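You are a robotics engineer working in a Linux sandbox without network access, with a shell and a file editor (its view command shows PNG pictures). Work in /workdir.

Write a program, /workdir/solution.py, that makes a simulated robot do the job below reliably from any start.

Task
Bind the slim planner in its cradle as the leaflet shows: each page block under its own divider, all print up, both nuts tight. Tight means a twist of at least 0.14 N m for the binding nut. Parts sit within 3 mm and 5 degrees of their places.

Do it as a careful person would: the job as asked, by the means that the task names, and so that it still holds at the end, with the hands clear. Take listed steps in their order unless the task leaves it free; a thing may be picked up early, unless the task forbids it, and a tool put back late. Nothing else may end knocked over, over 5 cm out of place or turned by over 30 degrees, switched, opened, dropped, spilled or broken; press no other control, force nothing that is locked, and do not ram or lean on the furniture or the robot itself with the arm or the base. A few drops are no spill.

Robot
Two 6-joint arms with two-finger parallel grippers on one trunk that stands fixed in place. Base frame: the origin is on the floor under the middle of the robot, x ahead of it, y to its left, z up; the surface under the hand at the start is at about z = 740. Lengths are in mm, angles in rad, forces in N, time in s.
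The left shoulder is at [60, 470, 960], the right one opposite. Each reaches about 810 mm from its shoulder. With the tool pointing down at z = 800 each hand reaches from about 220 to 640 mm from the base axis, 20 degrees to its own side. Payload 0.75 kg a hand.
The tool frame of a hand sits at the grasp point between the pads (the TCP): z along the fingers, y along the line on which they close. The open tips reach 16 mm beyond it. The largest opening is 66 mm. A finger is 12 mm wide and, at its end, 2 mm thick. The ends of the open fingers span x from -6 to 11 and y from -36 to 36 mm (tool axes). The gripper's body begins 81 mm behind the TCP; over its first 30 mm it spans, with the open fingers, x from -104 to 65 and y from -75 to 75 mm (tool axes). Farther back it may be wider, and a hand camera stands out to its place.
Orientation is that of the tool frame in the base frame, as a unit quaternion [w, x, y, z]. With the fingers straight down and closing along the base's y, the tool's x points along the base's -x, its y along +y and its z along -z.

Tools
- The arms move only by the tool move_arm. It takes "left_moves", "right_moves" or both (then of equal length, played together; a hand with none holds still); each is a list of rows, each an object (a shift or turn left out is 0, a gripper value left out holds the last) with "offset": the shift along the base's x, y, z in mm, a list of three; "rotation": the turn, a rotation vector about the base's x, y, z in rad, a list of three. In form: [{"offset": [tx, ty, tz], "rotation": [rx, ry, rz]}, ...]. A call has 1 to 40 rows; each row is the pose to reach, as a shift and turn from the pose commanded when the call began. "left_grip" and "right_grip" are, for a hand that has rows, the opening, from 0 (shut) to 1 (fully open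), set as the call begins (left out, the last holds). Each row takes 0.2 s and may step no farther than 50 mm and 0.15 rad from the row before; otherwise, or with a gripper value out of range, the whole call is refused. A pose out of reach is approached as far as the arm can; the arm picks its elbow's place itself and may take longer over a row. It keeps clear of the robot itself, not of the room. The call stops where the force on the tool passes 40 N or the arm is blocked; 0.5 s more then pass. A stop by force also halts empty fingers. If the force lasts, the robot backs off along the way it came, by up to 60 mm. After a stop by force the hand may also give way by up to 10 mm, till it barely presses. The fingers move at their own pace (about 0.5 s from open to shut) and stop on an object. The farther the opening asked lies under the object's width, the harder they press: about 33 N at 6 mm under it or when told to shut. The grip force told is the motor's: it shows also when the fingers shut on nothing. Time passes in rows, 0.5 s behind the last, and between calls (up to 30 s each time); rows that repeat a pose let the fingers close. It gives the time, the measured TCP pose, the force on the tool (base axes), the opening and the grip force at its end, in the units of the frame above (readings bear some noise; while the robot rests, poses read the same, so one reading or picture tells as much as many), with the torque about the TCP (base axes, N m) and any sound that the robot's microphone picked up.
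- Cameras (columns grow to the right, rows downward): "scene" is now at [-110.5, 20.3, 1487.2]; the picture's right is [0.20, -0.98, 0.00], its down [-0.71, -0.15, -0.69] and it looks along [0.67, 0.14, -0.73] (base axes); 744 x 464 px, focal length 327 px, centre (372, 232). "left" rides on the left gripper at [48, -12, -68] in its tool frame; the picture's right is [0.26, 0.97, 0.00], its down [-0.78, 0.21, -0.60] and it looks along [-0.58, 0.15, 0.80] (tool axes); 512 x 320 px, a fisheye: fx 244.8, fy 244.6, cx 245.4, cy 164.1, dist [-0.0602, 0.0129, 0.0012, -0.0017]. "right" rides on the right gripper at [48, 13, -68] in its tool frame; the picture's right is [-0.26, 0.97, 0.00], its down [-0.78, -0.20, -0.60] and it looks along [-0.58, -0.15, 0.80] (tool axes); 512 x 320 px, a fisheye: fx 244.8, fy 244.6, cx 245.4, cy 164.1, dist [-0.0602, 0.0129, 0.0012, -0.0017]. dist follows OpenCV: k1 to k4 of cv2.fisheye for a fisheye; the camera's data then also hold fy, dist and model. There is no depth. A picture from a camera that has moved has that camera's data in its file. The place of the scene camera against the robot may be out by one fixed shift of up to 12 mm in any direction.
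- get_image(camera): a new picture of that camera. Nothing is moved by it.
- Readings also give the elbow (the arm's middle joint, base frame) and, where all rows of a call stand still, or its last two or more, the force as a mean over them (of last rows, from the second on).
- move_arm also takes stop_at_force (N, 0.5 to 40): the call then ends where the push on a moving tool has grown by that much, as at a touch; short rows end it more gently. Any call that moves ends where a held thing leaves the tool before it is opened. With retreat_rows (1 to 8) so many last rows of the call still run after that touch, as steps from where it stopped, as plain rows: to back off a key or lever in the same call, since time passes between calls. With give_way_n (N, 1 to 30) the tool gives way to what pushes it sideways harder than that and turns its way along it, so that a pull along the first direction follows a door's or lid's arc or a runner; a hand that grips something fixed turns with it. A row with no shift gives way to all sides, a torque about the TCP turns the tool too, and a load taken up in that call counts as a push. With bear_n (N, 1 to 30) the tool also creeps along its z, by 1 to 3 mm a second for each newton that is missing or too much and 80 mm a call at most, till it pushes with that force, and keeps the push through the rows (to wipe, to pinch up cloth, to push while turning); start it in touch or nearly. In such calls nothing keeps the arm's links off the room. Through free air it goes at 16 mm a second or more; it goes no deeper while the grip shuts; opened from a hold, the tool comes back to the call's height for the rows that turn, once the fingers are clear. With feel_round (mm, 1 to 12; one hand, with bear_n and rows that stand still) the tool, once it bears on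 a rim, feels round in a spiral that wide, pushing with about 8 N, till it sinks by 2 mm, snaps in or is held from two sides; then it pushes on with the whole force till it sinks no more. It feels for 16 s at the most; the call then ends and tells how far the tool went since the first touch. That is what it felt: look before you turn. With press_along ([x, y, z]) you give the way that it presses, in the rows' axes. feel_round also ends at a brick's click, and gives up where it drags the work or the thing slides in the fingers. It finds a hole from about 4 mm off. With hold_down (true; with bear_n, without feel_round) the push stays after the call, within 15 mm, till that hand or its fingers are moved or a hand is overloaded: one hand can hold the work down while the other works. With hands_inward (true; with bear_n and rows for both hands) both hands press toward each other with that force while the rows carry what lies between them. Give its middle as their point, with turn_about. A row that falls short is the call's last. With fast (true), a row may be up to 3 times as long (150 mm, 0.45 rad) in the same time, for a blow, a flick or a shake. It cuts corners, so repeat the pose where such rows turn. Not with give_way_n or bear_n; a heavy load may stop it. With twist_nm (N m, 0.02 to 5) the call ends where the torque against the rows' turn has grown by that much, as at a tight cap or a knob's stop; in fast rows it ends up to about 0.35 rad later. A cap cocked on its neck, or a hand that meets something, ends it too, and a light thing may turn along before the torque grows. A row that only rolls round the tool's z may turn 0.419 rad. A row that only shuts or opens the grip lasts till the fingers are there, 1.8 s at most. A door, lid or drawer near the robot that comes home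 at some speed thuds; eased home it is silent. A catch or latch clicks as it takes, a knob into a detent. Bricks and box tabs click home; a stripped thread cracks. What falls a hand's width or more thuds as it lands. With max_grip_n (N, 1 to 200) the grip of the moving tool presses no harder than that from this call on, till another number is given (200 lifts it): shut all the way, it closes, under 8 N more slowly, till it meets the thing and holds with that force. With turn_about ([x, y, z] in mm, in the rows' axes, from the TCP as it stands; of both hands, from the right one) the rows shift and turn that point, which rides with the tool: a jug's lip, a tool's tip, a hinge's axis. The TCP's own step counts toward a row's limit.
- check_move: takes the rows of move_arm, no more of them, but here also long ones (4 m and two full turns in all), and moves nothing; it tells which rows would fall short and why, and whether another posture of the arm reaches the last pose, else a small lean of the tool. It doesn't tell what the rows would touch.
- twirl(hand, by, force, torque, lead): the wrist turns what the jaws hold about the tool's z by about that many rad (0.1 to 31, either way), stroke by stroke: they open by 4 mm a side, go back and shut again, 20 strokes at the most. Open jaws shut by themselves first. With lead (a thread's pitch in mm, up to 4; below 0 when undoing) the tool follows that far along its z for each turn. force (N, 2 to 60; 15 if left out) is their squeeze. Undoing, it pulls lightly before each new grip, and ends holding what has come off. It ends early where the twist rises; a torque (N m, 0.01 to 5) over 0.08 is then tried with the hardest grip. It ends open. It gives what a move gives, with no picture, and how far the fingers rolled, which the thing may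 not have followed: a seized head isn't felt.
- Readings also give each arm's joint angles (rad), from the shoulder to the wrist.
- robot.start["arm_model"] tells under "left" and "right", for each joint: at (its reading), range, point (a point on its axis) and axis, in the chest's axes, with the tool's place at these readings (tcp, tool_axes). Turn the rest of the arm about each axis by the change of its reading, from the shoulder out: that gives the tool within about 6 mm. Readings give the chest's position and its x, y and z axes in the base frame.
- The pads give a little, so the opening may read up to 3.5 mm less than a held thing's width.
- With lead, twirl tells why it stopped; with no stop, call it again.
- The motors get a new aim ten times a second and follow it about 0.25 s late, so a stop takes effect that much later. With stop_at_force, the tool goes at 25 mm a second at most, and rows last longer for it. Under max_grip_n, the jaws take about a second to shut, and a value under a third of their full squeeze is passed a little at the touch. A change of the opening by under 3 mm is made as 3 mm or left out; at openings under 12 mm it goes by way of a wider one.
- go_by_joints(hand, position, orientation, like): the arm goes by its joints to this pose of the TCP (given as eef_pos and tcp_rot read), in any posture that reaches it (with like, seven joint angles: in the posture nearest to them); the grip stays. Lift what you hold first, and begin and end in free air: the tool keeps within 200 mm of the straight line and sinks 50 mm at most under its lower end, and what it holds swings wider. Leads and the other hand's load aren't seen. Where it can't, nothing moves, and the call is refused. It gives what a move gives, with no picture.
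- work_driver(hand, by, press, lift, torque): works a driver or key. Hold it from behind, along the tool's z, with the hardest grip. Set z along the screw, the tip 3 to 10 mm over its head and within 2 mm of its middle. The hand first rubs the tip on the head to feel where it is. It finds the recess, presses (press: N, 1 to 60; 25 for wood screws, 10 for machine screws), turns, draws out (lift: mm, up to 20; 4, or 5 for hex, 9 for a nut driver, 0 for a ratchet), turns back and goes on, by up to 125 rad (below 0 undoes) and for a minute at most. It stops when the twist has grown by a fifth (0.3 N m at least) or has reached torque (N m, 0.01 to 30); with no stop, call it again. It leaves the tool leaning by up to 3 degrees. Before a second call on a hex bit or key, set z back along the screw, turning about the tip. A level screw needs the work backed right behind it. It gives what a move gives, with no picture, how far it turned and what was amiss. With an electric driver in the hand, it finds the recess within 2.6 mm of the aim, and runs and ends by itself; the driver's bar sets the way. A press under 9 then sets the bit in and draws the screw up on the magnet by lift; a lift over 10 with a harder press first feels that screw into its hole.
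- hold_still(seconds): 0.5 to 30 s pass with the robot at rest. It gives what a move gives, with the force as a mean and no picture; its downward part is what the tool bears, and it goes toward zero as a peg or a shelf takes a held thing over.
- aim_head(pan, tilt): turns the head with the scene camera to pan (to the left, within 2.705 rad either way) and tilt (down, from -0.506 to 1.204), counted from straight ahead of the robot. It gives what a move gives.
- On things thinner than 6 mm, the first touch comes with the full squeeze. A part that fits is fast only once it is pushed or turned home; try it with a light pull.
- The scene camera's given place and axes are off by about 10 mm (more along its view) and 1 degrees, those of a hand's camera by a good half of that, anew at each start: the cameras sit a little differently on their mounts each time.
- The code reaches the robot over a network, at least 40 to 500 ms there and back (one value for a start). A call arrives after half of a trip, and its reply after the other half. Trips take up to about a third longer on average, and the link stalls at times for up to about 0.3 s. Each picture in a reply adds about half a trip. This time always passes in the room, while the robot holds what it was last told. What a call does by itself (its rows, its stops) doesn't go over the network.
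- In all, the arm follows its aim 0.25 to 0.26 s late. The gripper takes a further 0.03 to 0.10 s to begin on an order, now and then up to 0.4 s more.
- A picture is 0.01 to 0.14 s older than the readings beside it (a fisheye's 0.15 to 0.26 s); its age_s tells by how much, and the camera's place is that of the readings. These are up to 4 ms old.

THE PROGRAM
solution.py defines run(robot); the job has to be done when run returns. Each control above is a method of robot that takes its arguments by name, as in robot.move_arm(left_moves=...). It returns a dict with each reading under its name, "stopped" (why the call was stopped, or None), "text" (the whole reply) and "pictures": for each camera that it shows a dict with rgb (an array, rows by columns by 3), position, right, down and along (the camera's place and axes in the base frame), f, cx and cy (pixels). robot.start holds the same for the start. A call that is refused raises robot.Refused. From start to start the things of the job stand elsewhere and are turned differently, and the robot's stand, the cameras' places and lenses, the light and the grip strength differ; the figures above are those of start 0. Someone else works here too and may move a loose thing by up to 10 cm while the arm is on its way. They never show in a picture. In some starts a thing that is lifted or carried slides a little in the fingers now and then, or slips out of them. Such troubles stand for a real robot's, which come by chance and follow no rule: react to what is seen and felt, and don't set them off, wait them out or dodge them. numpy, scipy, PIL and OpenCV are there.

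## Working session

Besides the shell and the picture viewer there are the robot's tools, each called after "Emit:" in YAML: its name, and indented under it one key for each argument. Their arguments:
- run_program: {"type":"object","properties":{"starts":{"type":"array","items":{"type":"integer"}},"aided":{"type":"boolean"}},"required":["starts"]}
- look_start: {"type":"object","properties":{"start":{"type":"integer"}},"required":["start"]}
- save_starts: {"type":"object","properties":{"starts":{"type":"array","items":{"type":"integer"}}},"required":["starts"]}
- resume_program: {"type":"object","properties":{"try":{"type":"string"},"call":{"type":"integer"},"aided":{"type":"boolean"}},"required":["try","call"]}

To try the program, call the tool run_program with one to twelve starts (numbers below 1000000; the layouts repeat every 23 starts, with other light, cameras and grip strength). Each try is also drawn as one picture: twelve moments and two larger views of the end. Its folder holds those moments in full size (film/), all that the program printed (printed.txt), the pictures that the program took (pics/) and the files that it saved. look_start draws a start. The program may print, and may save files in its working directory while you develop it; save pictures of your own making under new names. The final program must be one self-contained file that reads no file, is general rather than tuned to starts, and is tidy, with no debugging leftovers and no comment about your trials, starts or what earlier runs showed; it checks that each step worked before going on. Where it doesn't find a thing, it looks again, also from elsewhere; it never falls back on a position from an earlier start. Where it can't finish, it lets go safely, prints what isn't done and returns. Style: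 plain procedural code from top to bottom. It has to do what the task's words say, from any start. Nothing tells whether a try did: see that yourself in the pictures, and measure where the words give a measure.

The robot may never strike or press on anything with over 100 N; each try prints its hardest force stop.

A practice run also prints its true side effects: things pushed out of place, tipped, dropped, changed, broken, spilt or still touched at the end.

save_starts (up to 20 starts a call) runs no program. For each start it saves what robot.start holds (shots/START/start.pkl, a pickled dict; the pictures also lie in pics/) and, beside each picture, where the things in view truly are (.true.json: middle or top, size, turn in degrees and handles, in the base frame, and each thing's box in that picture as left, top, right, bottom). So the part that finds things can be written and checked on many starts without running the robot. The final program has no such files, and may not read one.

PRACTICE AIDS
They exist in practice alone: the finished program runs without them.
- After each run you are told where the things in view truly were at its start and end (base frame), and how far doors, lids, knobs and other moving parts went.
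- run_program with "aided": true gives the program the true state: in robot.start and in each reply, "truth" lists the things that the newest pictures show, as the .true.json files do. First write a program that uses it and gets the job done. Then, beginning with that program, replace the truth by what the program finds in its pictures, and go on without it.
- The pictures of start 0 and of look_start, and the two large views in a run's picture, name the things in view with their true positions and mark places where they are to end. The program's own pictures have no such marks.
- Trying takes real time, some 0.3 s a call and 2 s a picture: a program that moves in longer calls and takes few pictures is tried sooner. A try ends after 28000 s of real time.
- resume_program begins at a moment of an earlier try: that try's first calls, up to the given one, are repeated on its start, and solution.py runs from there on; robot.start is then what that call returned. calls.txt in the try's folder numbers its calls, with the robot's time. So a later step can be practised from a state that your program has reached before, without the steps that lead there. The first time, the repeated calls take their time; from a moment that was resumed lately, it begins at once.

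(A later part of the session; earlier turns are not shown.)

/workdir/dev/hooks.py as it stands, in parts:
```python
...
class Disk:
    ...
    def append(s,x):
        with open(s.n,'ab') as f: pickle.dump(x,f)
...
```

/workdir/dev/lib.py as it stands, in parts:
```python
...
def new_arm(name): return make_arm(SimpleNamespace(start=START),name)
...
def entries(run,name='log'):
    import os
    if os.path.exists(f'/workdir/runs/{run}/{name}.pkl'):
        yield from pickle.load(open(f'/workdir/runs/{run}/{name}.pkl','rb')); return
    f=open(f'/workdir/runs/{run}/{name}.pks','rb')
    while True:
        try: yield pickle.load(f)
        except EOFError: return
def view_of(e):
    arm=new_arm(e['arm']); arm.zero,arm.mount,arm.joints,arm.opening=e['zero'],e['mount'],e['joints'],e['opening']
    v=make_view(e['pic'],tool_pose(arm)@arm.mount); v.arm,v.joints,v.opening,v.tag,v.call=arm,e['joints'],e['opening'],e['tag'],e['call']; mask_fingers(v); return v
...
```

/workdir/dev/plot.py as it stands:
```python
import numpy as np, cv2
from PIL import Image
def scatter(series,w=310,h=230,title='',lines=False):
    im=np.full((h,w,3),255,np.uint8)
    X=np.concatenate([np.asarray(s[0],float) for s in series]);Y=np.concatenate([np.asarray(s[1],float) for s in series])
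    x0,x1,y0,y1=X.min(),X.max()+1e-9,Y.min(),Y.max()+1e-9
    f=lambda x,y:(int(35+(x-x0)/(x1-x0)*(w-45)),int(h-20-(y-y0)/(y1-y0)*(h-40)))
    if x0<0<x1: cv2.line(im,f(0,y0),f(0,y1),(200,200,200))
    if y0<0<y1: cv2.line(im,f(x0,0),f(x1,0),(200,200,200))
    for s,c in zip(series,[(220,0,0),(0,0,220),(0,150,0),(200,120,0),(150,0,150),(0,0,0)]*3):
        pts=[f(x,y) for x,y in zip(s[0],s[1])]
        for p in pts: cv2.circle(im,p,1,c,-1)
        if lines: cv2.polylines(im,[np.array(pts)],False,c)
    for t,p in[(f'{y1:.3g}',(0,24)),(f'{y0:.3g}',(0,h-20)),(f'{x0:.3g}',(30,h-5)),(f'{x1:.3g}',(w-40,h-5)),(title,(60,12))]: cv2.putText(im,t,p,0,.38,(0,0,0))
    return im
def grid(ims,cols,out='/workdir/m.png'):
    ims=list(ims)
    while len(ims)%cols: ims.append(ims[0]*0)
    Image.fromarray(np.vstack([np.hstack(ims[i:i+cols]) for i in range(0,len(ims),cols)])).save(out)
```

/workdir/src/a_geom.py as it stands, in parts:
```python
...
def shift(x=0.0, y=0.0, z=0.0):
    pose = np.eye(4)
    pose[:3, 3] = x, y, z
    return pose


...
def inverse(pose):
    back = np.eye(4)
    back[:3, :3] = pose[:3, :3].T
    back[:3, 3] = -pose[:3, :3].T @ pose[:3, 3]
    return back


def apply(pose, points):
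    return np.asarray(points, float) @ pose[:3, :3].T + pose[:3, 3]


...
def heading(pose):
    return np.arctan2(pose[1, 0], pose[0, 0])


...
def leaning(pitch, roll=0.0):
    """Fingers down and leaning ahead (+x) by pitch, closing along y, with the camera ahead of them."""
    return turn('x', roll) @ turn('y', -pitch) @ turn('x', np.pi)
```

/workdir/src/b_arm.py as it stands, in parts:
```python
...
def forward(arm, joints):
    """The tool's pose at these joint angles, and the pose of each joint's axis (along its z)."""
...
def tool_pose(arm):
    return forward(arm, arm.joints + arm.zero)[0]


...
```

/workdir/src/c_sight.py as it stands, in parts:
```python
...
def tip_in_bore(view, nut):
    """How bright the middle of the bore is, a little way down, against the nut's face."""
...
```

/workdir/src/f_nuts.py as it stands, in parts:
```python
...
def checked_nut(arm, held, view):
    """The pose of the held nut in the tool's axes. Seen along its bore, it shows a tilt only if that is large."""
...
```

```bash
cd /workdir && cat > dev/t79.py <<'E'
exec(open('/workdir/dev/lib.py').read())
import collections
R=collections.defaultdict(list)
runs=[r.split('/')[-1] for r in sorted(glob.glob('/workdir/runs/040_start*'))]
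print(runs)
for run in runs:
    for e in entries(run,'aims'): R[e['tag'].split()[0] if e['tag'] else ''].append(e['aims'])
for t,a in R.items():
    a=np.concatenate(a); print(f'{t:16}',a.min(0),a.max(0))
# twist profiles
for run in runs[:12]:
    A={e['call']:e for e in entries(run,'aims') if e['tag']=='screw_down'}
    row=[]; out=[]
    for m in entries(run,'moves'):
        if m['call'] in A:
            e=A[m['call']]; arm=new_arm(e['arm']); z=forward(arm,e['joints'])[0][:3,2]
            tw=-np.dot(m['reply'][e['arm']+'_wrist_torque'],z)/np.cos(.6)
            if e['grip'] is not None:
                if len(row)>4: out.append(row)
                row=[]
            if e['opening']<23: row.append(tw)
    print(run)
    for r in out:
        if max(r)>0.2: print('  ',' '.join(f'{100*x:3.0f}' for x in r))
E
python3 dev/t79.py | cut -c1-150 | head -120; grep -h -o "stroke 0 [-0-9.]*" runs/040_start*/trace.txt | awk '{printf "%s ",$3}'
```

```text
['040_start20', '040_start21', '040_start22', '040_start46', '040_start48', '040_start49', '040_start51', '040_start52', '040_start57', '040_start59',
                 [ 0.14 -0.17  0.46 -1.35  0.2  -2.65] [1.13 1.21 2.16 0.69 2.04 1.87]
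see_planner      [ 0.18 -0.15  0.64 -0.67  0.64 -2.53] [1.09 0.99 2.1  0.13 1.52 1.69]
approach         [ 0.14 -0.15  0.54 -1.22  0.21 -2.91] [0.99 1.19 2.14 0.68 2.02 1.97]
start_on_posts   [ 0.92  0.86  0.64 -0.59  0.96 -2.14] [ 1.02  1.09  0.97 -0.33  1.22 -1.89]
lower_on_posts   [ 0.93  0.92  0.63 -0.58  0.95 -2.13] [ 1.02  1.12  0.96 -0.34  1.2  -1.88]
shows_on_stack   [ 0.7   0.35  0.65 -0.59  0.62 -2.12] [ 1.02  1.07  1.79 -0.35  1.17 -1.89]
press_down       [ 0.81  0.7   0.63 -0.54  0.75 -2.91] [ 1.    1.08  1.12 -0.01  1.22 -1.92]
lay_down         [ 0.14  0.29  0.48 -1.15  0.57 -1.96] [0.99 1.1  1.95 0.69 1.86 1.94]
put_nut_on       [ 0.26  0.42  0.64 -0.7   0.51 -2.89] [1.05 1.05 1.67 0.69 1.55 2.51]
find_nut         [-0.01 -0.15  0.47 -0.71  0.56 -2.54] [1.05 1.08 2.1  0.72 1.59 1.49]
approach_nut     [-0.12  0.17  0.49 -0.78  0.46 -2.51] [0.61 1.06 2.06 0.81 1.84 2.68]
take_nut         [-0.12  0.55  0.79 -0.83  0.43 -2.5 ] [0.61 1.08 1.86 0.83 1.36 2.58]
start_on_post    [-0.09  0.34  0.64 -0.89  0.46 -2.54] [1.05 1.07 1.85 0.79 1.85 2.64]
screw_down       [ 0.58  0.52  0.64 -0.75  0.28 -2.08] [1.09 1.06 1.6  0.77 1.56 1.76]
let_go           [ 0.2  -0.14  0.64 -0.68  0.62 -2.52] [0.93 1.05 2.09 0.52 1.17 1.95]
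lay_flat         [-0.12  0.43  0.68 -0.53  0.4  -2.58] [0.41 1.   1.68 1.01 1.45 2.52]
relocate         [ 0.2  -0.14  0.59 -0.46  0.7  -2.47] [0.82 1.05 2.09 0.61 1.59 1.82]
040_start20
     7  12  16  24   8   8   1  -7  17  20
    21  12   2 -12   0  14  10  -2 -12  27
    19  27  30  15  11  -0 -19   6  10   2  -0  31  26  19
    15   5   8  16  10  -2 -10  25  12  -5  -4  19  26  20
    28  17   4  -7   2  10   4   3  -4  29
    24  12   4  -2 -15  17  14   7  -5  14
040_start21
     2  14  14  19  16   9  -5  18  15  22
    16   2  -0  23  11   4   2  18  24  22
    -4  -0   1   0  -5  -8  -1  -5 -15 -10  -5  11  17  22
    27  33  26   5  -3   1  14   7   7  -2  13  28  20   9
    21   8  12  12  14   4   4   0  20  16
    24   9  -4  10  15   6   5 -10  23  25
040_start22
    -1   2   5  -1   3   3  13  16  30
    31  34  17  14   9 -14  23  23  11
     8   9  -4   2  -2   0  -0  -3   6  13   9  24  27  30
    22  32  27  16   5  -3   9  17   6   8 -10  28  25  19
    -2   5  25  16   1 -12  32  19  16
     7   3  17  14   5  -6  18  24   8
040_start46
    -5 -13  -3  -3   3  11   1   3  18  23
    27  10  12  -8   6  21  14   2  -7  17
     0   3   1  -3 -10  -6 -10 -10  -4  -6   1  12  21  23
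    25  31  24   6  -3   8  12   1  -5 -10  30  25  16  -3
    -3  28  20   5  -5 -11  15   8   4 -10  28  27  11   3
    16  17  14  -6 -13  23  13   4  -1   5
   -10  23  29  20   2 -12  12  28  18   9
040_start48
    -2   0   6  14  13  23  10  -1
    19  25  15   5 -13  16  17  21
    -2   0  -8  -6  -9  -3  -4 -14 -12   0  13  11  21  29
    28  34  20   7  -5  15   7   2  -3  -1  23  29  22  10
     7  -5  22   7   0   5  12  16
     9  -1  19  14   9  -2   5  25
040_start49
   -10  -5  -2  -1  -2  -5   3  13  21  30
    24  20  12  -4  -4  18  13  10   2  22
    -5  -4   3  -8 -11  -7 -14  -9  -5  -4  -1   6  14  23
    23  27  27  19   7  -9   7   8   9   2  14  26  23  12
    24  26  19   9  -5  -4  20  18  13   4
    -3  25  15  10  -2 -18  22  22   9   4
040_start51
    21  15   5  -6  11  24   5   5 -13
    26  16   9  -5  -1  22  15   0  -6
    20  33  21  12   2  -8  10  11   9   1  -3  27  20   7
    11  23  16   4  -5  11  20  13  -2
    -5  20  14   2  -4  -3  20  12   2
040_start52
     5  17  19  24  24  23  18   9   3  16
    19  26  13   4 -10  27  12   8   0   9
    17  26  25  27  16   3   2   4  22  15   7   4  39  26
    33  12   5  12  25  14   9 -10  28  18  11   7  25  26
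    15  19  34  19  13  12   5  -3  39  25
    18  11  -1  11  16  14   3  -5  28  27
040_start57
     1  -1   1  14  12  12  24  31
    13  -1  11  17  14  -6  -4  23
    21  22  17  19  21  22  -3  -4 -11  25  16  21  -1  23
    28  29  10  -4 -14  23  10   7  -8   5  25  21  15  -1
     2  -3  10  16  11   0  -3  24
     8  -3   6  25  15   7   1  25
     8  -5   2  16  14   4 -11  26
040_start59
    -6  -5  -8  -7   2   5   4   4  24
    28  21  23   4  -3   3  21  21   7
    23  22  16  16  19  21   2 -13  23  17  16   7  21  23
    34  27  14  -6  22  13   5 -12  14  21  22   5   1  32
    -4  21  12   4  -0   0  22  22  15
    10  -4  16  21   3  -7   3  23  24
040_start61
    -8  -0  -3  -1   4   2  -2  12  17  26
    21  19  15   4  -4  19  17  18   3 -11
    -2   4  -9  -6  -8 -10  -7  -8 -10  -2  -2  16  17  20
    22  21  24   7   5 -14   8  15   7   8  -6  29  24  15
    -9  31  33  15   5  -7  17  22  21
040_start63
    -4   3   2   3  -6  -1  10  16  22
    23  24  22   3 -14  18  21  21   7
    -0  -3   6  -3  -5  -6 -12  -6  -8  -9  -5  10   6  22
    21  21  21  20   6  -8   2  28  10   5  -3  14  27  19
    -7  17  13   9   2  -0  24  13   6
    -8   5  11   7   6  -5  20  21  10
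-0.03 -0.01 -0.04 0.01 -0.02 -0.05 -0.06 -0.02 -0.0 -0.02 0.03 -0.0 0.0 -0.01 -0.01 -0.02 0.01 -0.0 -0.01 -0.03 -0.02 -0.04 -0.02 -0.03 -0.03 -0.01 0.02 -0.02 -0.03 -0.02 -0.03 -0.03 -0.02 -0.02 0.01 -0.01 
```

```bash
cd /workdir && grep -h "   dip" runs/040_start*/trace.txt runs/03[5-9]_start*/trace.txt | cut -c1-110 | head -60
```

```text
   dip (0, 0) [0.5  0.3  3.29] 1.01 [ 2.03  0.23 13.08] 1
   dip (0, 0) [-0.2  -0.16  3.22] 1.0 [ 1.55  0.21 14.54] 0
   dip (0, 0) [ 0.25 -0.76  1.75] 1.02 [ 1.91  0.4  13.28] 0
   dip (0, 0) [ 0.08 -0.61  1.4 ] 1.0 [ 1.06  0.4  13.42] 1
   dip (0, 0) [-0.1  -0.36  2.58] 0.97 [ 0.81  0.12 13.07] 0
   dip (0, 0) [ 0.28 -0.21  2.07] 0.99 [ 0.61  0.14 13.59] 1
   dip (0, 0) [ 0.43 -0.9   1.71] 0.99 [ 3.32  0.28 13.61] 1
   dip (0, 0) [ 0.12 -0.78  1.69] 1.0 [ 1.3   0.21 13.46] 1
   dip (0, 0) [-0.24  0.31  1.79] 1.0 [ 1.61  0.22 13.34] 0
   dip (0, 0) [-0.52 -0.62  1.53] 1.0 [ 2.39  0.16 14.39] 1
   dip (0, 0) [ 0.12 -0.09  1.44] 1.0 [ 2.07  0.31 15.16] 3
   dip (0, 0) [1.39 1.47 8.26] 0.05 [ 6.06  0.47 16.5 ] 0
   dip (-1.2, 0) [-1.69  1.22  6.84] 0.07 [ 5.98  0.35 17.18] 2
   dip (1.2, 0) [1.81 2.37 6.22] 0.05 [ 6.04  0.24 17.26] 1
   dip (0, -1.1) [ 0.19 -0.71  1.98] 1.0 [ 6.17  0.29 17.  ] 1
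   dip (0, 0) [-0.09 -0.19  2.27] 1.0 [ 3.25  0.23 12.9 ] 1
   dip (0, 0) [-0.29 -0.74  2.63] 1.0 [ 0.51  0.18 16.28] 1
   dip (0, 0) [ 0.2  -0.21  2.54] 1.0 [ 3.01  0.19 12.18] 0
   dip (0, 0) [ 0.34 -0.05  2.22] 1.0 [ 3.05  0.18 13.88] 0
   dip (0, 0) [-0.23 -0.67  2.63] 0.99 [ 2.07  0.39 13.53] 2
   dip (0, 0) [-0.35 -0.6   2.19] 1.0 [ 1.47  0.41 12.26] 1
   dip (0, 0) [-0.99 -0.96  3.39] 0.94 [ 2.49  0.25 14.23] 0
   dip (0, 0) [-0.08 -0.47  3.55] 0.98 [ 1.93  0.34 13.54] 1
   dip (0, 0) [-0.19 -1.06  1.84] 0.99 [ 2.18  0.29 12.54] 0
   dip (0, 0) [ 0.2  -0.75  2.37] 0.99 [ 2.69  0.36 12.98] 1
   dip (0, 0) [-0.15  0.13  1.8 ] 1.01 [ 1.09  0.25 14.18] 1
   dip (0, 0) [-0.36 -0.56  2.35] 1.01 [ 1.43  0.39 13.52] 1
   dip (0, 0) [-0.17 -0.73  2.45] 1.0 [ 2.28  0.39 13.7 ] 1
   dip (0, 0) [ 0.03 -0.28  2.45] 1.0 [ 1.09  0.27 14.27] 1
   dip (0, 0) [0.99 0.86 6.09] 0.16 [ 2.01  0.19 14.  ] 1
   dip (-1.2, 0) [-0.77 -1.36  2.89] 1.0 [ 2.41  0.28 13.44] 2
   dip (0, 0) [-0.03 -0.26  2.71] 1.0 [ 2.16  0.21 14.34] 0
   dip (0, 0) [0.26 0.08 1.08] 0.99 [ 1.43  0.18 14.88] 1
   dip (0, 0) [-0.45 -0.53  1.47] 1.0 [ 1.14  0.14 11.37] 0
   dip (0, 0) [ 0.2  -0.08  4.16] 0.98 [ 0.98  0.38 14.73] 0
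   dip (-1.2, 0) [-0.42 -0.54  4.07] 0.98 [ 1.22  0.42 14.8 ] 1
   dip (1.2, 0) [3.59 2.3  5.32] 0.11 [ 0.68 -0.16 17.01] 0
   dip (0, -1.1) [ 1.69 -0.42  5.1 ] 0.64 [-0.18 -0.3  18.13] 0
   dip (0, 1.1) [-0.21 -0.68  3.48] 0.98 [ 1.42  0.29 15.04] 1
   dip (0, 0) [ 0.12 -0.25  2.54] 1.0 [ 1.89  0.27 14.39] 0
   dip (0, 0) [ 0.27 -0.04  2.69] 1.0 [ 3.    0.22 13.66] 0
   dip (0, 0) [0.92 1.04 7.64] 0.13 [ 2.59  0.16 15.64] 0
   dip (-1.2, 0) [-0.79 -1.34  3.71] 0.99 [ 2.78  0.35 15.16] 0
   dip (0, 0) [ 0.28 -0.39  2.81] 0.98 [ 1.15  0.23 15.31] 1
   dip (0, 0) [-0.5   0.38  1.57] 1.0 [-0.75  0.18 13.96] 2
   dip (0, 0) [-0.52 -0.78  2.41] 1.0 [ 0.71  0.26 13.94] 1
   dip (0, 0) [0.3  0.23 1.6 ] 1.0 [ 2.33  0.49 11.88] 1
   dip (0, 0) [-0.01 -0.55  2.34] 1.0 [ 0.9   0.49 13.07] 1
   dip (0, 0) [-0.21 -0.53  2.52] 1.0 [ 1.28  0.53 17.18] 1
   dip (0, 0) [ 0.24 -0.61  2.52] 1.0 [ 1.98  0.47 13.44] 1
   dip (0, 0) [ 0.21 -0.1   3.06] 0.99 [ 2.59  0.47 14.4 ] 0
   dip (0, 0) [ 0.23 -0.62  3.78] 1.0 [ 2.95  0.61 12.73] 0
```

```bash
cd /workdir && cat > dev/t80.py <<'E'
exec(open('/workdir/dev/lib.py').read())
import collections,os
for r in sorted(glob.glob('/workdir/runs/04[2-9]_start*')+glob.glob('/workdir/runs/05[0-3]_start*')+glob.glob('/workdir/runs/03[0-9]_start*')):
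    run=r.split('/')[-1]
    if not os.path.exists(r+'/aims.pks'): continue
    R=collections.defaultdict(list)
    for e in entries(run,'aims'): R[e['tag'].split()[0] if e['tag'] else ''].append(e['aims'])
    for t,a in R.items():
        a=np.concatenate(a)
        if a[:,2].max()>2.25 or np.abs(a[:,3]).max()>1.45:
            i=np.abs(a[:,3]).argmax(); print(run,f'{t:14} j3max {a[:,2].max():.2f} j4max',a[i],'j5min',a[:,4].min().round(2))
E
python3 dev/t80.py | cut -c1-150 | head -50
```

```text
046_start20 lay_down       j3max 2.17 j4max [ 0.87  0.64  2.16 -2.41  1.4   2.83] j5min 0.7
047_start20                j3max 2.17 j4max [ 0.87  0.51  2.17 -2.39  1.33  2.77] j5min 0.41
047_start20 approach       j3max 2.16 j4max [ 0.87  0.51  2.16 -2.39  1.33  2.77] j5min 0.43
047_start20 lay_down       j3max 2.18 j4max [ 0.96  0.61  1.88 -2.55  0.72  1.56] j5min 0.29
053_start101                j3max 2.37 j4max [ 0.9   0.43  2.36 -2.04  0.38 -0.63] j5min 0.25
053_start101 approach       j3max 2.39 j4max [ 0.91  0.38  2.37 -1.91  0.37 -0.76] j5min 0.27
053_start101 relocate       j3max 2.26 j4max [ 0.51  0.31  2.11 -0.86  0.32 -1.84] j5min 0.32
```

```bash
cd /workdir && cat > dev/t81.py <<'E'
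exec(open('/workdir/dev/lib.py').read())
for r in sorted(glob.glob('/workdir/runs/040_start*')):
    run=r.split('/')[-1]; out=[]
    for e in entries(run):
        if e['kind']=='view' and e['tag']=='start_on_post':
            v=view_of(e); held=shift(2,0.3,13.8)@inverse(leaning(.58))
            try: held=checked_nut(v.arm,held,v); held=checked_nut(v.arm,held,v)
            except Trouble: out.append('lost'); continue
            nut=tool_pose(v.arm)@held; out.append(f'{nut[2,3]:.0f}:{tip_in_bore(v,nut):.2f}')
    print(run,' '.join(out))
E
timeout 200 python3 dev/t81.py
```

```text
040_start20 846:0.28 826:0.30 817:1.01 847:0.22 824:0.39 817:1.00
040_start21 847:0.08 825:0.19 817:1.02 850:0.13 826:0.11 817:1.00
040_start22 848:0.05 829:0.06 820:0.97 851:0.08 828:0.04 819:0.99
040_start46 847:0.14 825:0.02 817:0.99 851:0.16 825:0.05 817:1.00
040_start48 848:0.07 826:0.08 818:1.00 848:0.11 827:0.06 818:1.00
040_start49 843:0.05 822:0.11 821:0.21 814:1.00 840:0.11 821:0.05 820:0.05 850:0.19 821:0.08 824:0.05 819:0.08 850:0.15 823:0.06 819:0.05 851:0.12 824:0.04 815:0.99
040_start51 846:0.07 824:0.04 817:1.00 842:0.04 823:0.11 818:1.00
040_start52 847:0.09 826:0.09 818:1.00 848:0.16 826:0.12 817:1.00
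040_start57 842:0.21 822:0.44 816:0.99 845:0.11 823:0.11 815:1.00
040_start59 846:0.05 824:0.09 818:0.94 847:0.08 824:0.11 818:0.98
040_start61 846:0.32 821:0.92 817:0.99 849:0.11 824:0.26 818:0.99
040_start63 845:0.20 822:0.38 816:1.01 849:0.22 825:0.19 817:1.01
```

```bash
cd /workdir && cat > dev/t82.py <<'E'
exec(open('/workdir/dev/lib.py').read())
for run in ['040_start20','040_start52','040_start57','040_start61']:
    V=[e for e in entries(run) if e['kind']=='view' and e['tag']=='screw_down']; zero=V[0]['zero']
    A={e['call']:e for e in entries(run,'aims') if e['tag']=='screw_down'}
    row=[]; out=[]
    for m in entries(run,'moves'):
        if m['call'] in A:
            e=A[m['call']]; arm=new_arm(e['arm']); T=forward(arm,e['joints']+zero)[0]
            tw=-np.dot(m['reply'][e['arm']+'_wrist_torque'],T[:3,2])/np.cos(.6)
            if e['grip'] is not None:
                if len(row)>4: out.append(row)
                row=[]
            if e['opening']<23: row.append(np.r_[100*tw,apply(T,TURN_POINT),m['reply'][e['arm']+'_wrist_force'],e['opening']])
    print(run,V[0]['arm'])
    out=[np.array(r) for r in out]
    sel=[i for i,r in enumerate(out) if r[:,0].max()>20]
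    for i in [sel[0]-1]+sel[:2]:
        r=out[i]; r[:,1:4]-=[535,21,810]
        for k,n in ((0,'tw'),(1,'x'),(2,'y'),(3,'z'),(6,'Fz'),(7,'op')): print(f'  {n:3}',' '.join(f'{x:5.1f}' for x in r[:,k]))
        print()
E
python3 dev/t82.py | cut -c1-120
```

```text
040_start20 left
  tw   -5.1  -3.4  -2.2  -6.2   1.1  -8.5  -9.3   3.9   1.6   5.3
  x     3.4   3.7   3.7   3.4   3.2   2.7   2.7   2.5   2.2   2.3
  y     4.3   4.1   3.4   3.5   3.4   3.8   3.6   3.7   3.1   3.1
  z     0.0   0.2   0.2   0.2   0.3   0.1   0.1   0.1  -0.1   0.1
  Fz   -2.3  -2.6  -1.6  -3.4  -2.8   2.7   2.6   1.7   3.6   2.0
  op   17.7  17.7  17.7  17.7  17.7  17.7  17.7  17.7  17.7  17.7

  tw    6.8  11.7  15.1  24.1   8.6   8.4   1.8  -6.8  17.6  20.8
  x     3.1   3.5   3.3   3.4   3.5   2.9   2.5   2.4   2.5   2.5
  y     3.8   3.6   3.3   3.2   2.6   3.7   3.9   4.2   4.2   3.6
  z    -0.2  -0.2   0.0  -0.1  -0.0  -0.0  -0.3  -0.5  -0.5  -0.7
  Fz   -0.6  -2.1  -3.0  -3.3  -2.5   2.8   2.2   2.3   3.0   1.4
  op   17.7  17.7  17.7  17.9  18.2  18.9  19.1  18.4  17.7  17.9

  tw   20.1  11.9   2.0 -12.6   0.2  14.1  10.7  -1.7 -11.8  27.5
  x     3.3   4.2   3.9   3.4   3.4   2.8   2.6   2.6   2.6   2.5
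  y     3.7   3.6   3.4   3.4   3.1   3.6   4.1   3.7   3.5   3.2
  z    -0.5  -0.3  -0.5  -0.5  -0.3  -0.5  -0.5  -0.7  -0.4  -0.6
  Fz   -2.9  -2.8  -3.1  -3.0  -3.5   1.7   2.5   2.3   2.3   2.8
  op   18.2  18.9  19.1  18.4  17.7  18.4  18.9  18.9  18.2  17.9

040_start52 left
  tw   -4.5  -2.9  -2.7  -3.4  -3.0   1.3  -0.2  -1.7   9.2   8.9
  x    -3.8  -3.7  -3.8  -3.8  -4.0  -4.3  -4.4  -4.6  -4.9  -4.8
  y    -1.0  -1.1  -1.1  -1.4  -1.4  -1.7  -1.2  -1.1  -1.5  -1.4
  z    -0.3  -0.3  -0.2  -0.2   0.0  -0.4  -0.5  -0.3  -0.6  -0.5
  Fz   -2.3  -2.7  -2.2  -1.7  -2.8   2.6   2.7   2.6   2.1   2.7
  op   18.1  17.8  17.8  17.8  17.8  17.8  17.8  17.8  17.6  17.6

  tw    3.8  16.8  18.4  24.5  24.5  23.5  18.8   9.8   3.8  16.9
  x    -3.7  -3.5  -3.6  -3.9  -3.8  -4.0  -4.4  -4.3  -4.4  -4.6
  y    -0.8  -0.9  -0.9  -1.3  -1.4  -1.2  -1.5  -1.6  -1.6  -1.4
  z    -0.4  -0.3  -0.0  -0.3  -0.5  -0.4  -0.3  -0.3  -0.6  -0.5
  Fz   -1.7  -1.5  -1.5  -1.4  -1.9   1.8   2.6   3.9   2.4   2.5
  op   17.8  17.6  17.6  17.6  17.8  18.1  18.9  18.9  18.5  17.6

  tw   18.4  25.2  13.2   3.4 -10.2  27.4  12.6   9.4   0.9  10.1
  x    -2.8  -3.1  -3.5  -3.5  -3.3  -4.0  -3.9  -3.8  -4.0  -4.5
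  y    -0.9  -1.1  -1.1  -0.9  -1.5  -1.2  -1.4  -2.1  -1.7  -2.0
  z    -0.2  -0.2  -0.3  -0.3  -0.1  -0.2  -0.2  -0.3  -0.5  -0.4
  Fz   -1.5  -0.8  -2.4  -2.2  -3.8   2.9   2.5   2.7   3.3   2.6
  op   17.6  18.5  18.9  18.7  18.1  17.8  18.7  18.9  18.7  17.8

040_start57 left
  tw   -3.4   0.2   1.9  -3.3   0.3   0.5  -4.1  -2.5
  x     3.9   3.8   3.9   3.6   3.3   3.2   3.1   2.9
  y    -5.7  -5.7  -5.9  -6.1  -6.3  -6.4  -6.4  -6.0
  z     3.7   3.6   3.5   3.4   3.6   3.5   3.4   3.5
  Fz   -2.1  -2.6  -2.2  -4.6   2.2   2.2   2.7   3.3
  op   18.5  18.5  18.5  18.5  18.5  18.5  18.5  18.5

  tw    2.0  -0.0   1.1  15.0  11.6  10.4  23.0  28.7
  x     3.1   3.3   3.3   3.3   3.6   3.5   3.8   4.0
  y    -5.9  -5.5  -5.6  -5.5  -5.2  -5.4  -5.2  -5.1
  z    -2.6  -2.6  -2.5  -2.7  -2.5  -2.4  -2.1  -2.2
  Fz   -2.4  -0.9  -1.3  -0.5   1.6   1.5   2.1   2.8
  op   18.2  17.9  17.9  17.9  17.9  17.9  17.9  18.2

  tw   14.5  -0.4  11.8  15.7  13.0  -7.1  -5.9  20.5
  x     4.4   4.6   4.1   4.4   3.7   3.6   3.6   3.8
  y    -6.0  -6.3  -6.2  -6.4  -6.1  -5.8  -5.7  -6.5
  z    -1.8  -2.0  -2.2  -2.4  -2.2  -2.3  -2.3  -2.3
  Fz   -2.7  -2.2  -2.9  -4.6   2.5   2.2   3.2   2.2
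  op   18.8  18.5  17.6  18.5  18.8  18.8  17.9  18.2

040_start61 left
  tw   -6.5  -7.2 -10.1   0.2 -10.9  -8.5  -5.3  -2.3  -7.2   3.0
  x    -0.6  -0.2  -0.3  -0.5  -0.3  -0.8  -0.8  -0.4  -0.7  -0.8
  y     1.3   0.8   1.2   1.5   0.9   1.4   1.8   1.8   2.2   2.2
  z     0.3   0.2   0.1   0.1   0.3  -0.1  -0.1  -0.2  -0.1  -0.1
  Fz   -1.1  -1.8  -2.7  -4.1  -1.3   2.9   1.7   3.5   2.6   2.1
  op   18.0  17.6  17.6  17.6  17.6  17.6  17.6  17.6  17.6  17.6

  tw   -7.9  -0.5  -2.7  -1.4   4.2   2.0  -1.5  12.3  17.4  25.9
  x    -0.5  -0.4  -0.1   0.2   0.1  -0.4  -0.5  -0.7  -0.5  -0.5
  y     0.5   0.7   0.9   1.2   1.2   1.4   1.6   1.7   2.0   2.2
  z    -0.3  -0.2  -0.2  -0.4  -0.3  -0.3  -0.3  -0.3  -0.3  -0.3
  Fz   -1.0  -0.7  -1.9  -0.8  -0.6   1.6   1.5   2.8   2.2   0.5
  op   18.0  18.0  17.6  17.6  17.6  17.6  17.6  17.6  17.6  18.0

  tw   20.7  19.5  15.4   4.3  -4.3  19.0  17.3  18.3   3.4 -10.7
  x    -1.6  -1.5  -0.7  -0.3   0.6  -0.6  -0.7  -0.7  -0.5  -0.5
  y     0.9   1.3   1.1   0.9   0.6   1.7   1.4   1.9   2.3   2.2
  z    -0.3  -0.3  -0.2  -0.3  -0.2  -0.2  -0.3  -0.4  -0.4  -0.1
  Fz   -0.4  -2.2  -2.3  -2.9  -2.6   2.1   2.8   3.3   2.4   1.8
  op   18.0  18.4  18.8  18.8  18.4  17.6  18.4  18.8  18.8  18.0
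```

```bash
cd /workdir && cat > dev/t83.py <<'E'
exec(open('/workdir/dev/lib.py').read())
for r in sorted(glob.glob('/workdir/runs/040_start*')):
    run=r.split('/')[-1]
    A={e['call']:e for e in entries(run,'aims') if e['tag']=='screw_down'}
    strokes=[]; prev=None
    for m in entries(run,'moves'):
        if m['call'] in A:
            e=A[m['call']]; arm=new_arm(e['arm']); T=forward(arm,e['joints'])[0]
            tw=-np.dot(m['reply'][e['arm']+'_wrist_torque'],T[:3,2])/np.cos(.6)
            if e['grip']==0: strokes.append(dict(h0=heading(forward(arm,e['before'])[0]),rows=[],post=apply(T,TURN_POINT)[0]>485))
            if e['opening']<23 and strokes: strokes[-1]['rows'].append((tw,heading(T),e['opening']))
    out=[]; 
    for post,g in itertools.groupby(strokes,key=lambda s:s['post']):
        tot=0; first=None; stepwise=None; g=list(g)
        for i,s in enumerate(g):
            h=np.unwrap([s['h0']]+[x[1] for x in s['rows']])
            if len(s['rows'])>2 and i>0 and stepwise is None: stepwise=tot
            for x,hh in zip(s['rows'],h[1:]):
                if x[0]>0.17 and first is None: first=tot+abs(hh-h[0])
            tot+=abs(h[-1]-h[0])
        out.append(f"{'far' if post else 'near'} n={len(g)} swing {tot/len(g):.2f} stepwise {stepwise or 0:.1f} tight {first or 0:.1f}")
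    print(run,' | '.join(out[:2]))
E
python3 dev/t83.py; grep -h "on post" runs/040_start20/trace.txt | cut -c1-100 | head -30
```

```text
040_start20 far n=26 swing 1.70 stepwise 37.5 tight 41.6 | near n=18 swing 2.50 stepwise 37.5 tight 40.1
040_start21 far n=24 swing 1.80 stepwise 36.1 tight 40.4 | near n=17 swing 2.51 stepwise 37.6 tight 39.9
040_start22 far n=25 swing 1.60 stepwise 32.0 tight 38.3 | near n=17 swing 2.50 stepwise 30.0 tight 39.6
040_start46 far n=25 swing 1.70 stepwise 34.1 tight 40.7 | near n=18 swing 2.50 stepwise 35.0 tight 39.8
040_start48 far n=26 swing 1.50 stepwise 36.0 tight 37.1 | near n=17 swing 2.49 stepwise 34.9 tight 39.8
040_start49 far n=25 swing 1.71 stepwise 34.3 tight 41.0 | near n=17 swing 2.51 stepwise 35.2 tight 37.3
040_start51 far n=26 swing 1.60 stepwise 28.9 tight 38.5 | near n=17 swing 2.51 stepwise 35.1 tight 40.3
040_start52 far n=26 swing 1.70 stepwise 37.5 tight 41.2 | near n=18 swing 2.50 stepwise 35.1 tight 40.2
040_start57 far n=26 swing 1.50 stepwise 36.0 tight 37.3 | near n=18 swing 2.50 stepwise 37.5 tight 40.0
040_start59 far n=25 swing 1.59 stepwise 36.7 tight 38.2 | near n=18 swing 2.49 stepwise 34.9 tight 40.0
040_start61 far n=25 swing 1.70 stepwise 37.5 tight 40.7 | near n=17 swing 2.50 stepwise 37.5 tight 39.8
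040_start63 far n=25 swing 1.61 stepwise 32.2 tight 38.7 | near n=17 swing 2.51 stepwise 37.7 tight 40.2
   on post [ 0.1 -2.2  2. ] 0.33 -0.39
   on post [0.3 0.3 3.9] 1.0 0.77
   on post [ 0.1 -1.1  1.5] 0.33 -0.54
   on post [0.4 0.3 3.5] 1.0 0.76
   on post [-0.   0.2  0.8] 0.93 0.76
   stroke 0 -0.03 0.05;   stroke 1 -0.03 -0.04;   on post [-0.2 -0.5  0.4] 0.93 0.76
   stroke 2 -0.03 -0.06;   stroke 3 -0.03 -0.05;   on post [-0.5 -0.4 -0.2] 0.95 0.76
   stroke 4 -0.03 -0.08;   stroke 5 -0.03 -0.07;   on post [-1.1  0.2 -0.4] 0.93 0.73
   stroke 6 -0.03 -0.09;   stroke 7 -0.03 -0.1;   on post [-0.8 -0.2 -0.7] 0.92 0.74
   stroke 8 -0.03 -0.07;   stroke 9 -0.03 -0.1;   on post [-1.1 -0.3 -0.9] 0.9 0.76
   stroke 10 -0.03 -0.07;   stroke 11 -0.03 -0.01;   on post [-0.8  0.1 -1.8] 0.97 0.75
   stroke 12 -0.03 -0.0;   stroke 13 -0.03 -0.09;   on post [-0.3 -0.3 -2.1] 0.95 0.76
   stroke 14 -0.03 -0.1;   stroke 15 -0.03 -0.03;   on post [ 0.4 -0.4 -2.8] 0.97 0.76
   stroke 16 -0.03 -0.05;   stroke 17 -0.03 -0.06;   on post [-0.2 -0.5 -2.9] 0.92 0.75
   stroke 18 -0.03 -0.05;   stroke 19 -0.03 -0.06;   on post [ 0.  -0.2 -3.5] 0.95 0.75
   stroke 20 -0.03 -0.04;   stroke 21 -0.03 -0.09;   on post [-0.1 -0.1 -3.7] 0.9 0.72
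   stroke 22 -0.03 0.08;   stroke 23 -0.03 0.08;   on post [-0.  -0.4 -4.3] 0.86 0.64
   stroke 24 -0.03 0.27;   stroke 25 -0.03 0.3;   on post [ 0.8 -0.9 -4.3] 0.86 0.61
   on post [0.5 0.1 0.4] 0.97 0.82
   stroke 0 -0.01 0.11;   stroke 1 -0.01 -0.04;   on post [-0.5 -0.9 -0.2] 0.98 0.83
   stroke 2 -0.01 -0.02;   stroke 3 -0.01 0.06;   on post [-0.5 -1.  -0.8] 0.97 0.81
   stroke 4 -0.01 0.05;   stroke 5 -0.01 -0.0;   on post [-0.2 -0.8 -1.4] 0.97 0.79
   stroke 6 -0.01 0.03;   stroke 7 -0.01 -0.02;   on post [-0.2 -0.6 -1.8] 0.97 0.81
   stroke 8 -0.01 -0.04;   stroke 9 -0.01 -0.01;   on post [-0.1 -1.  -2.6] 0.9 0.82
   stroke 10 -0.01 0.03;   stroke 11 -0.01 0.04;   on post [ 0.1 -0.6 -3.2] 0.95 0.78
   stroke 12 -0.01 -0.06;   stroke 13 -0.01 -0.05;   on post [-0.5 -0.6 -3.8] 0.93 0.79
   stroke 14 -0.01 -0.03;   stroke 15 -0.01 0.18;   on post [ 0.2 -0.5 -4.3] 0.83 0.67
   stroke 16 -0.01 0.33;   stroke 17 -0.01 0.28;   on post [ 0.1 -0.5 -4.3] 0.85 0.64
   on post [ 0.2 -1.2 -4.1] 0.83 0.6
   stroke 0 -0.04 0.33;   stroke 1 -0.04 0.27;   on post [ 1.   0.2 -4.4] 0.83 0.62
```

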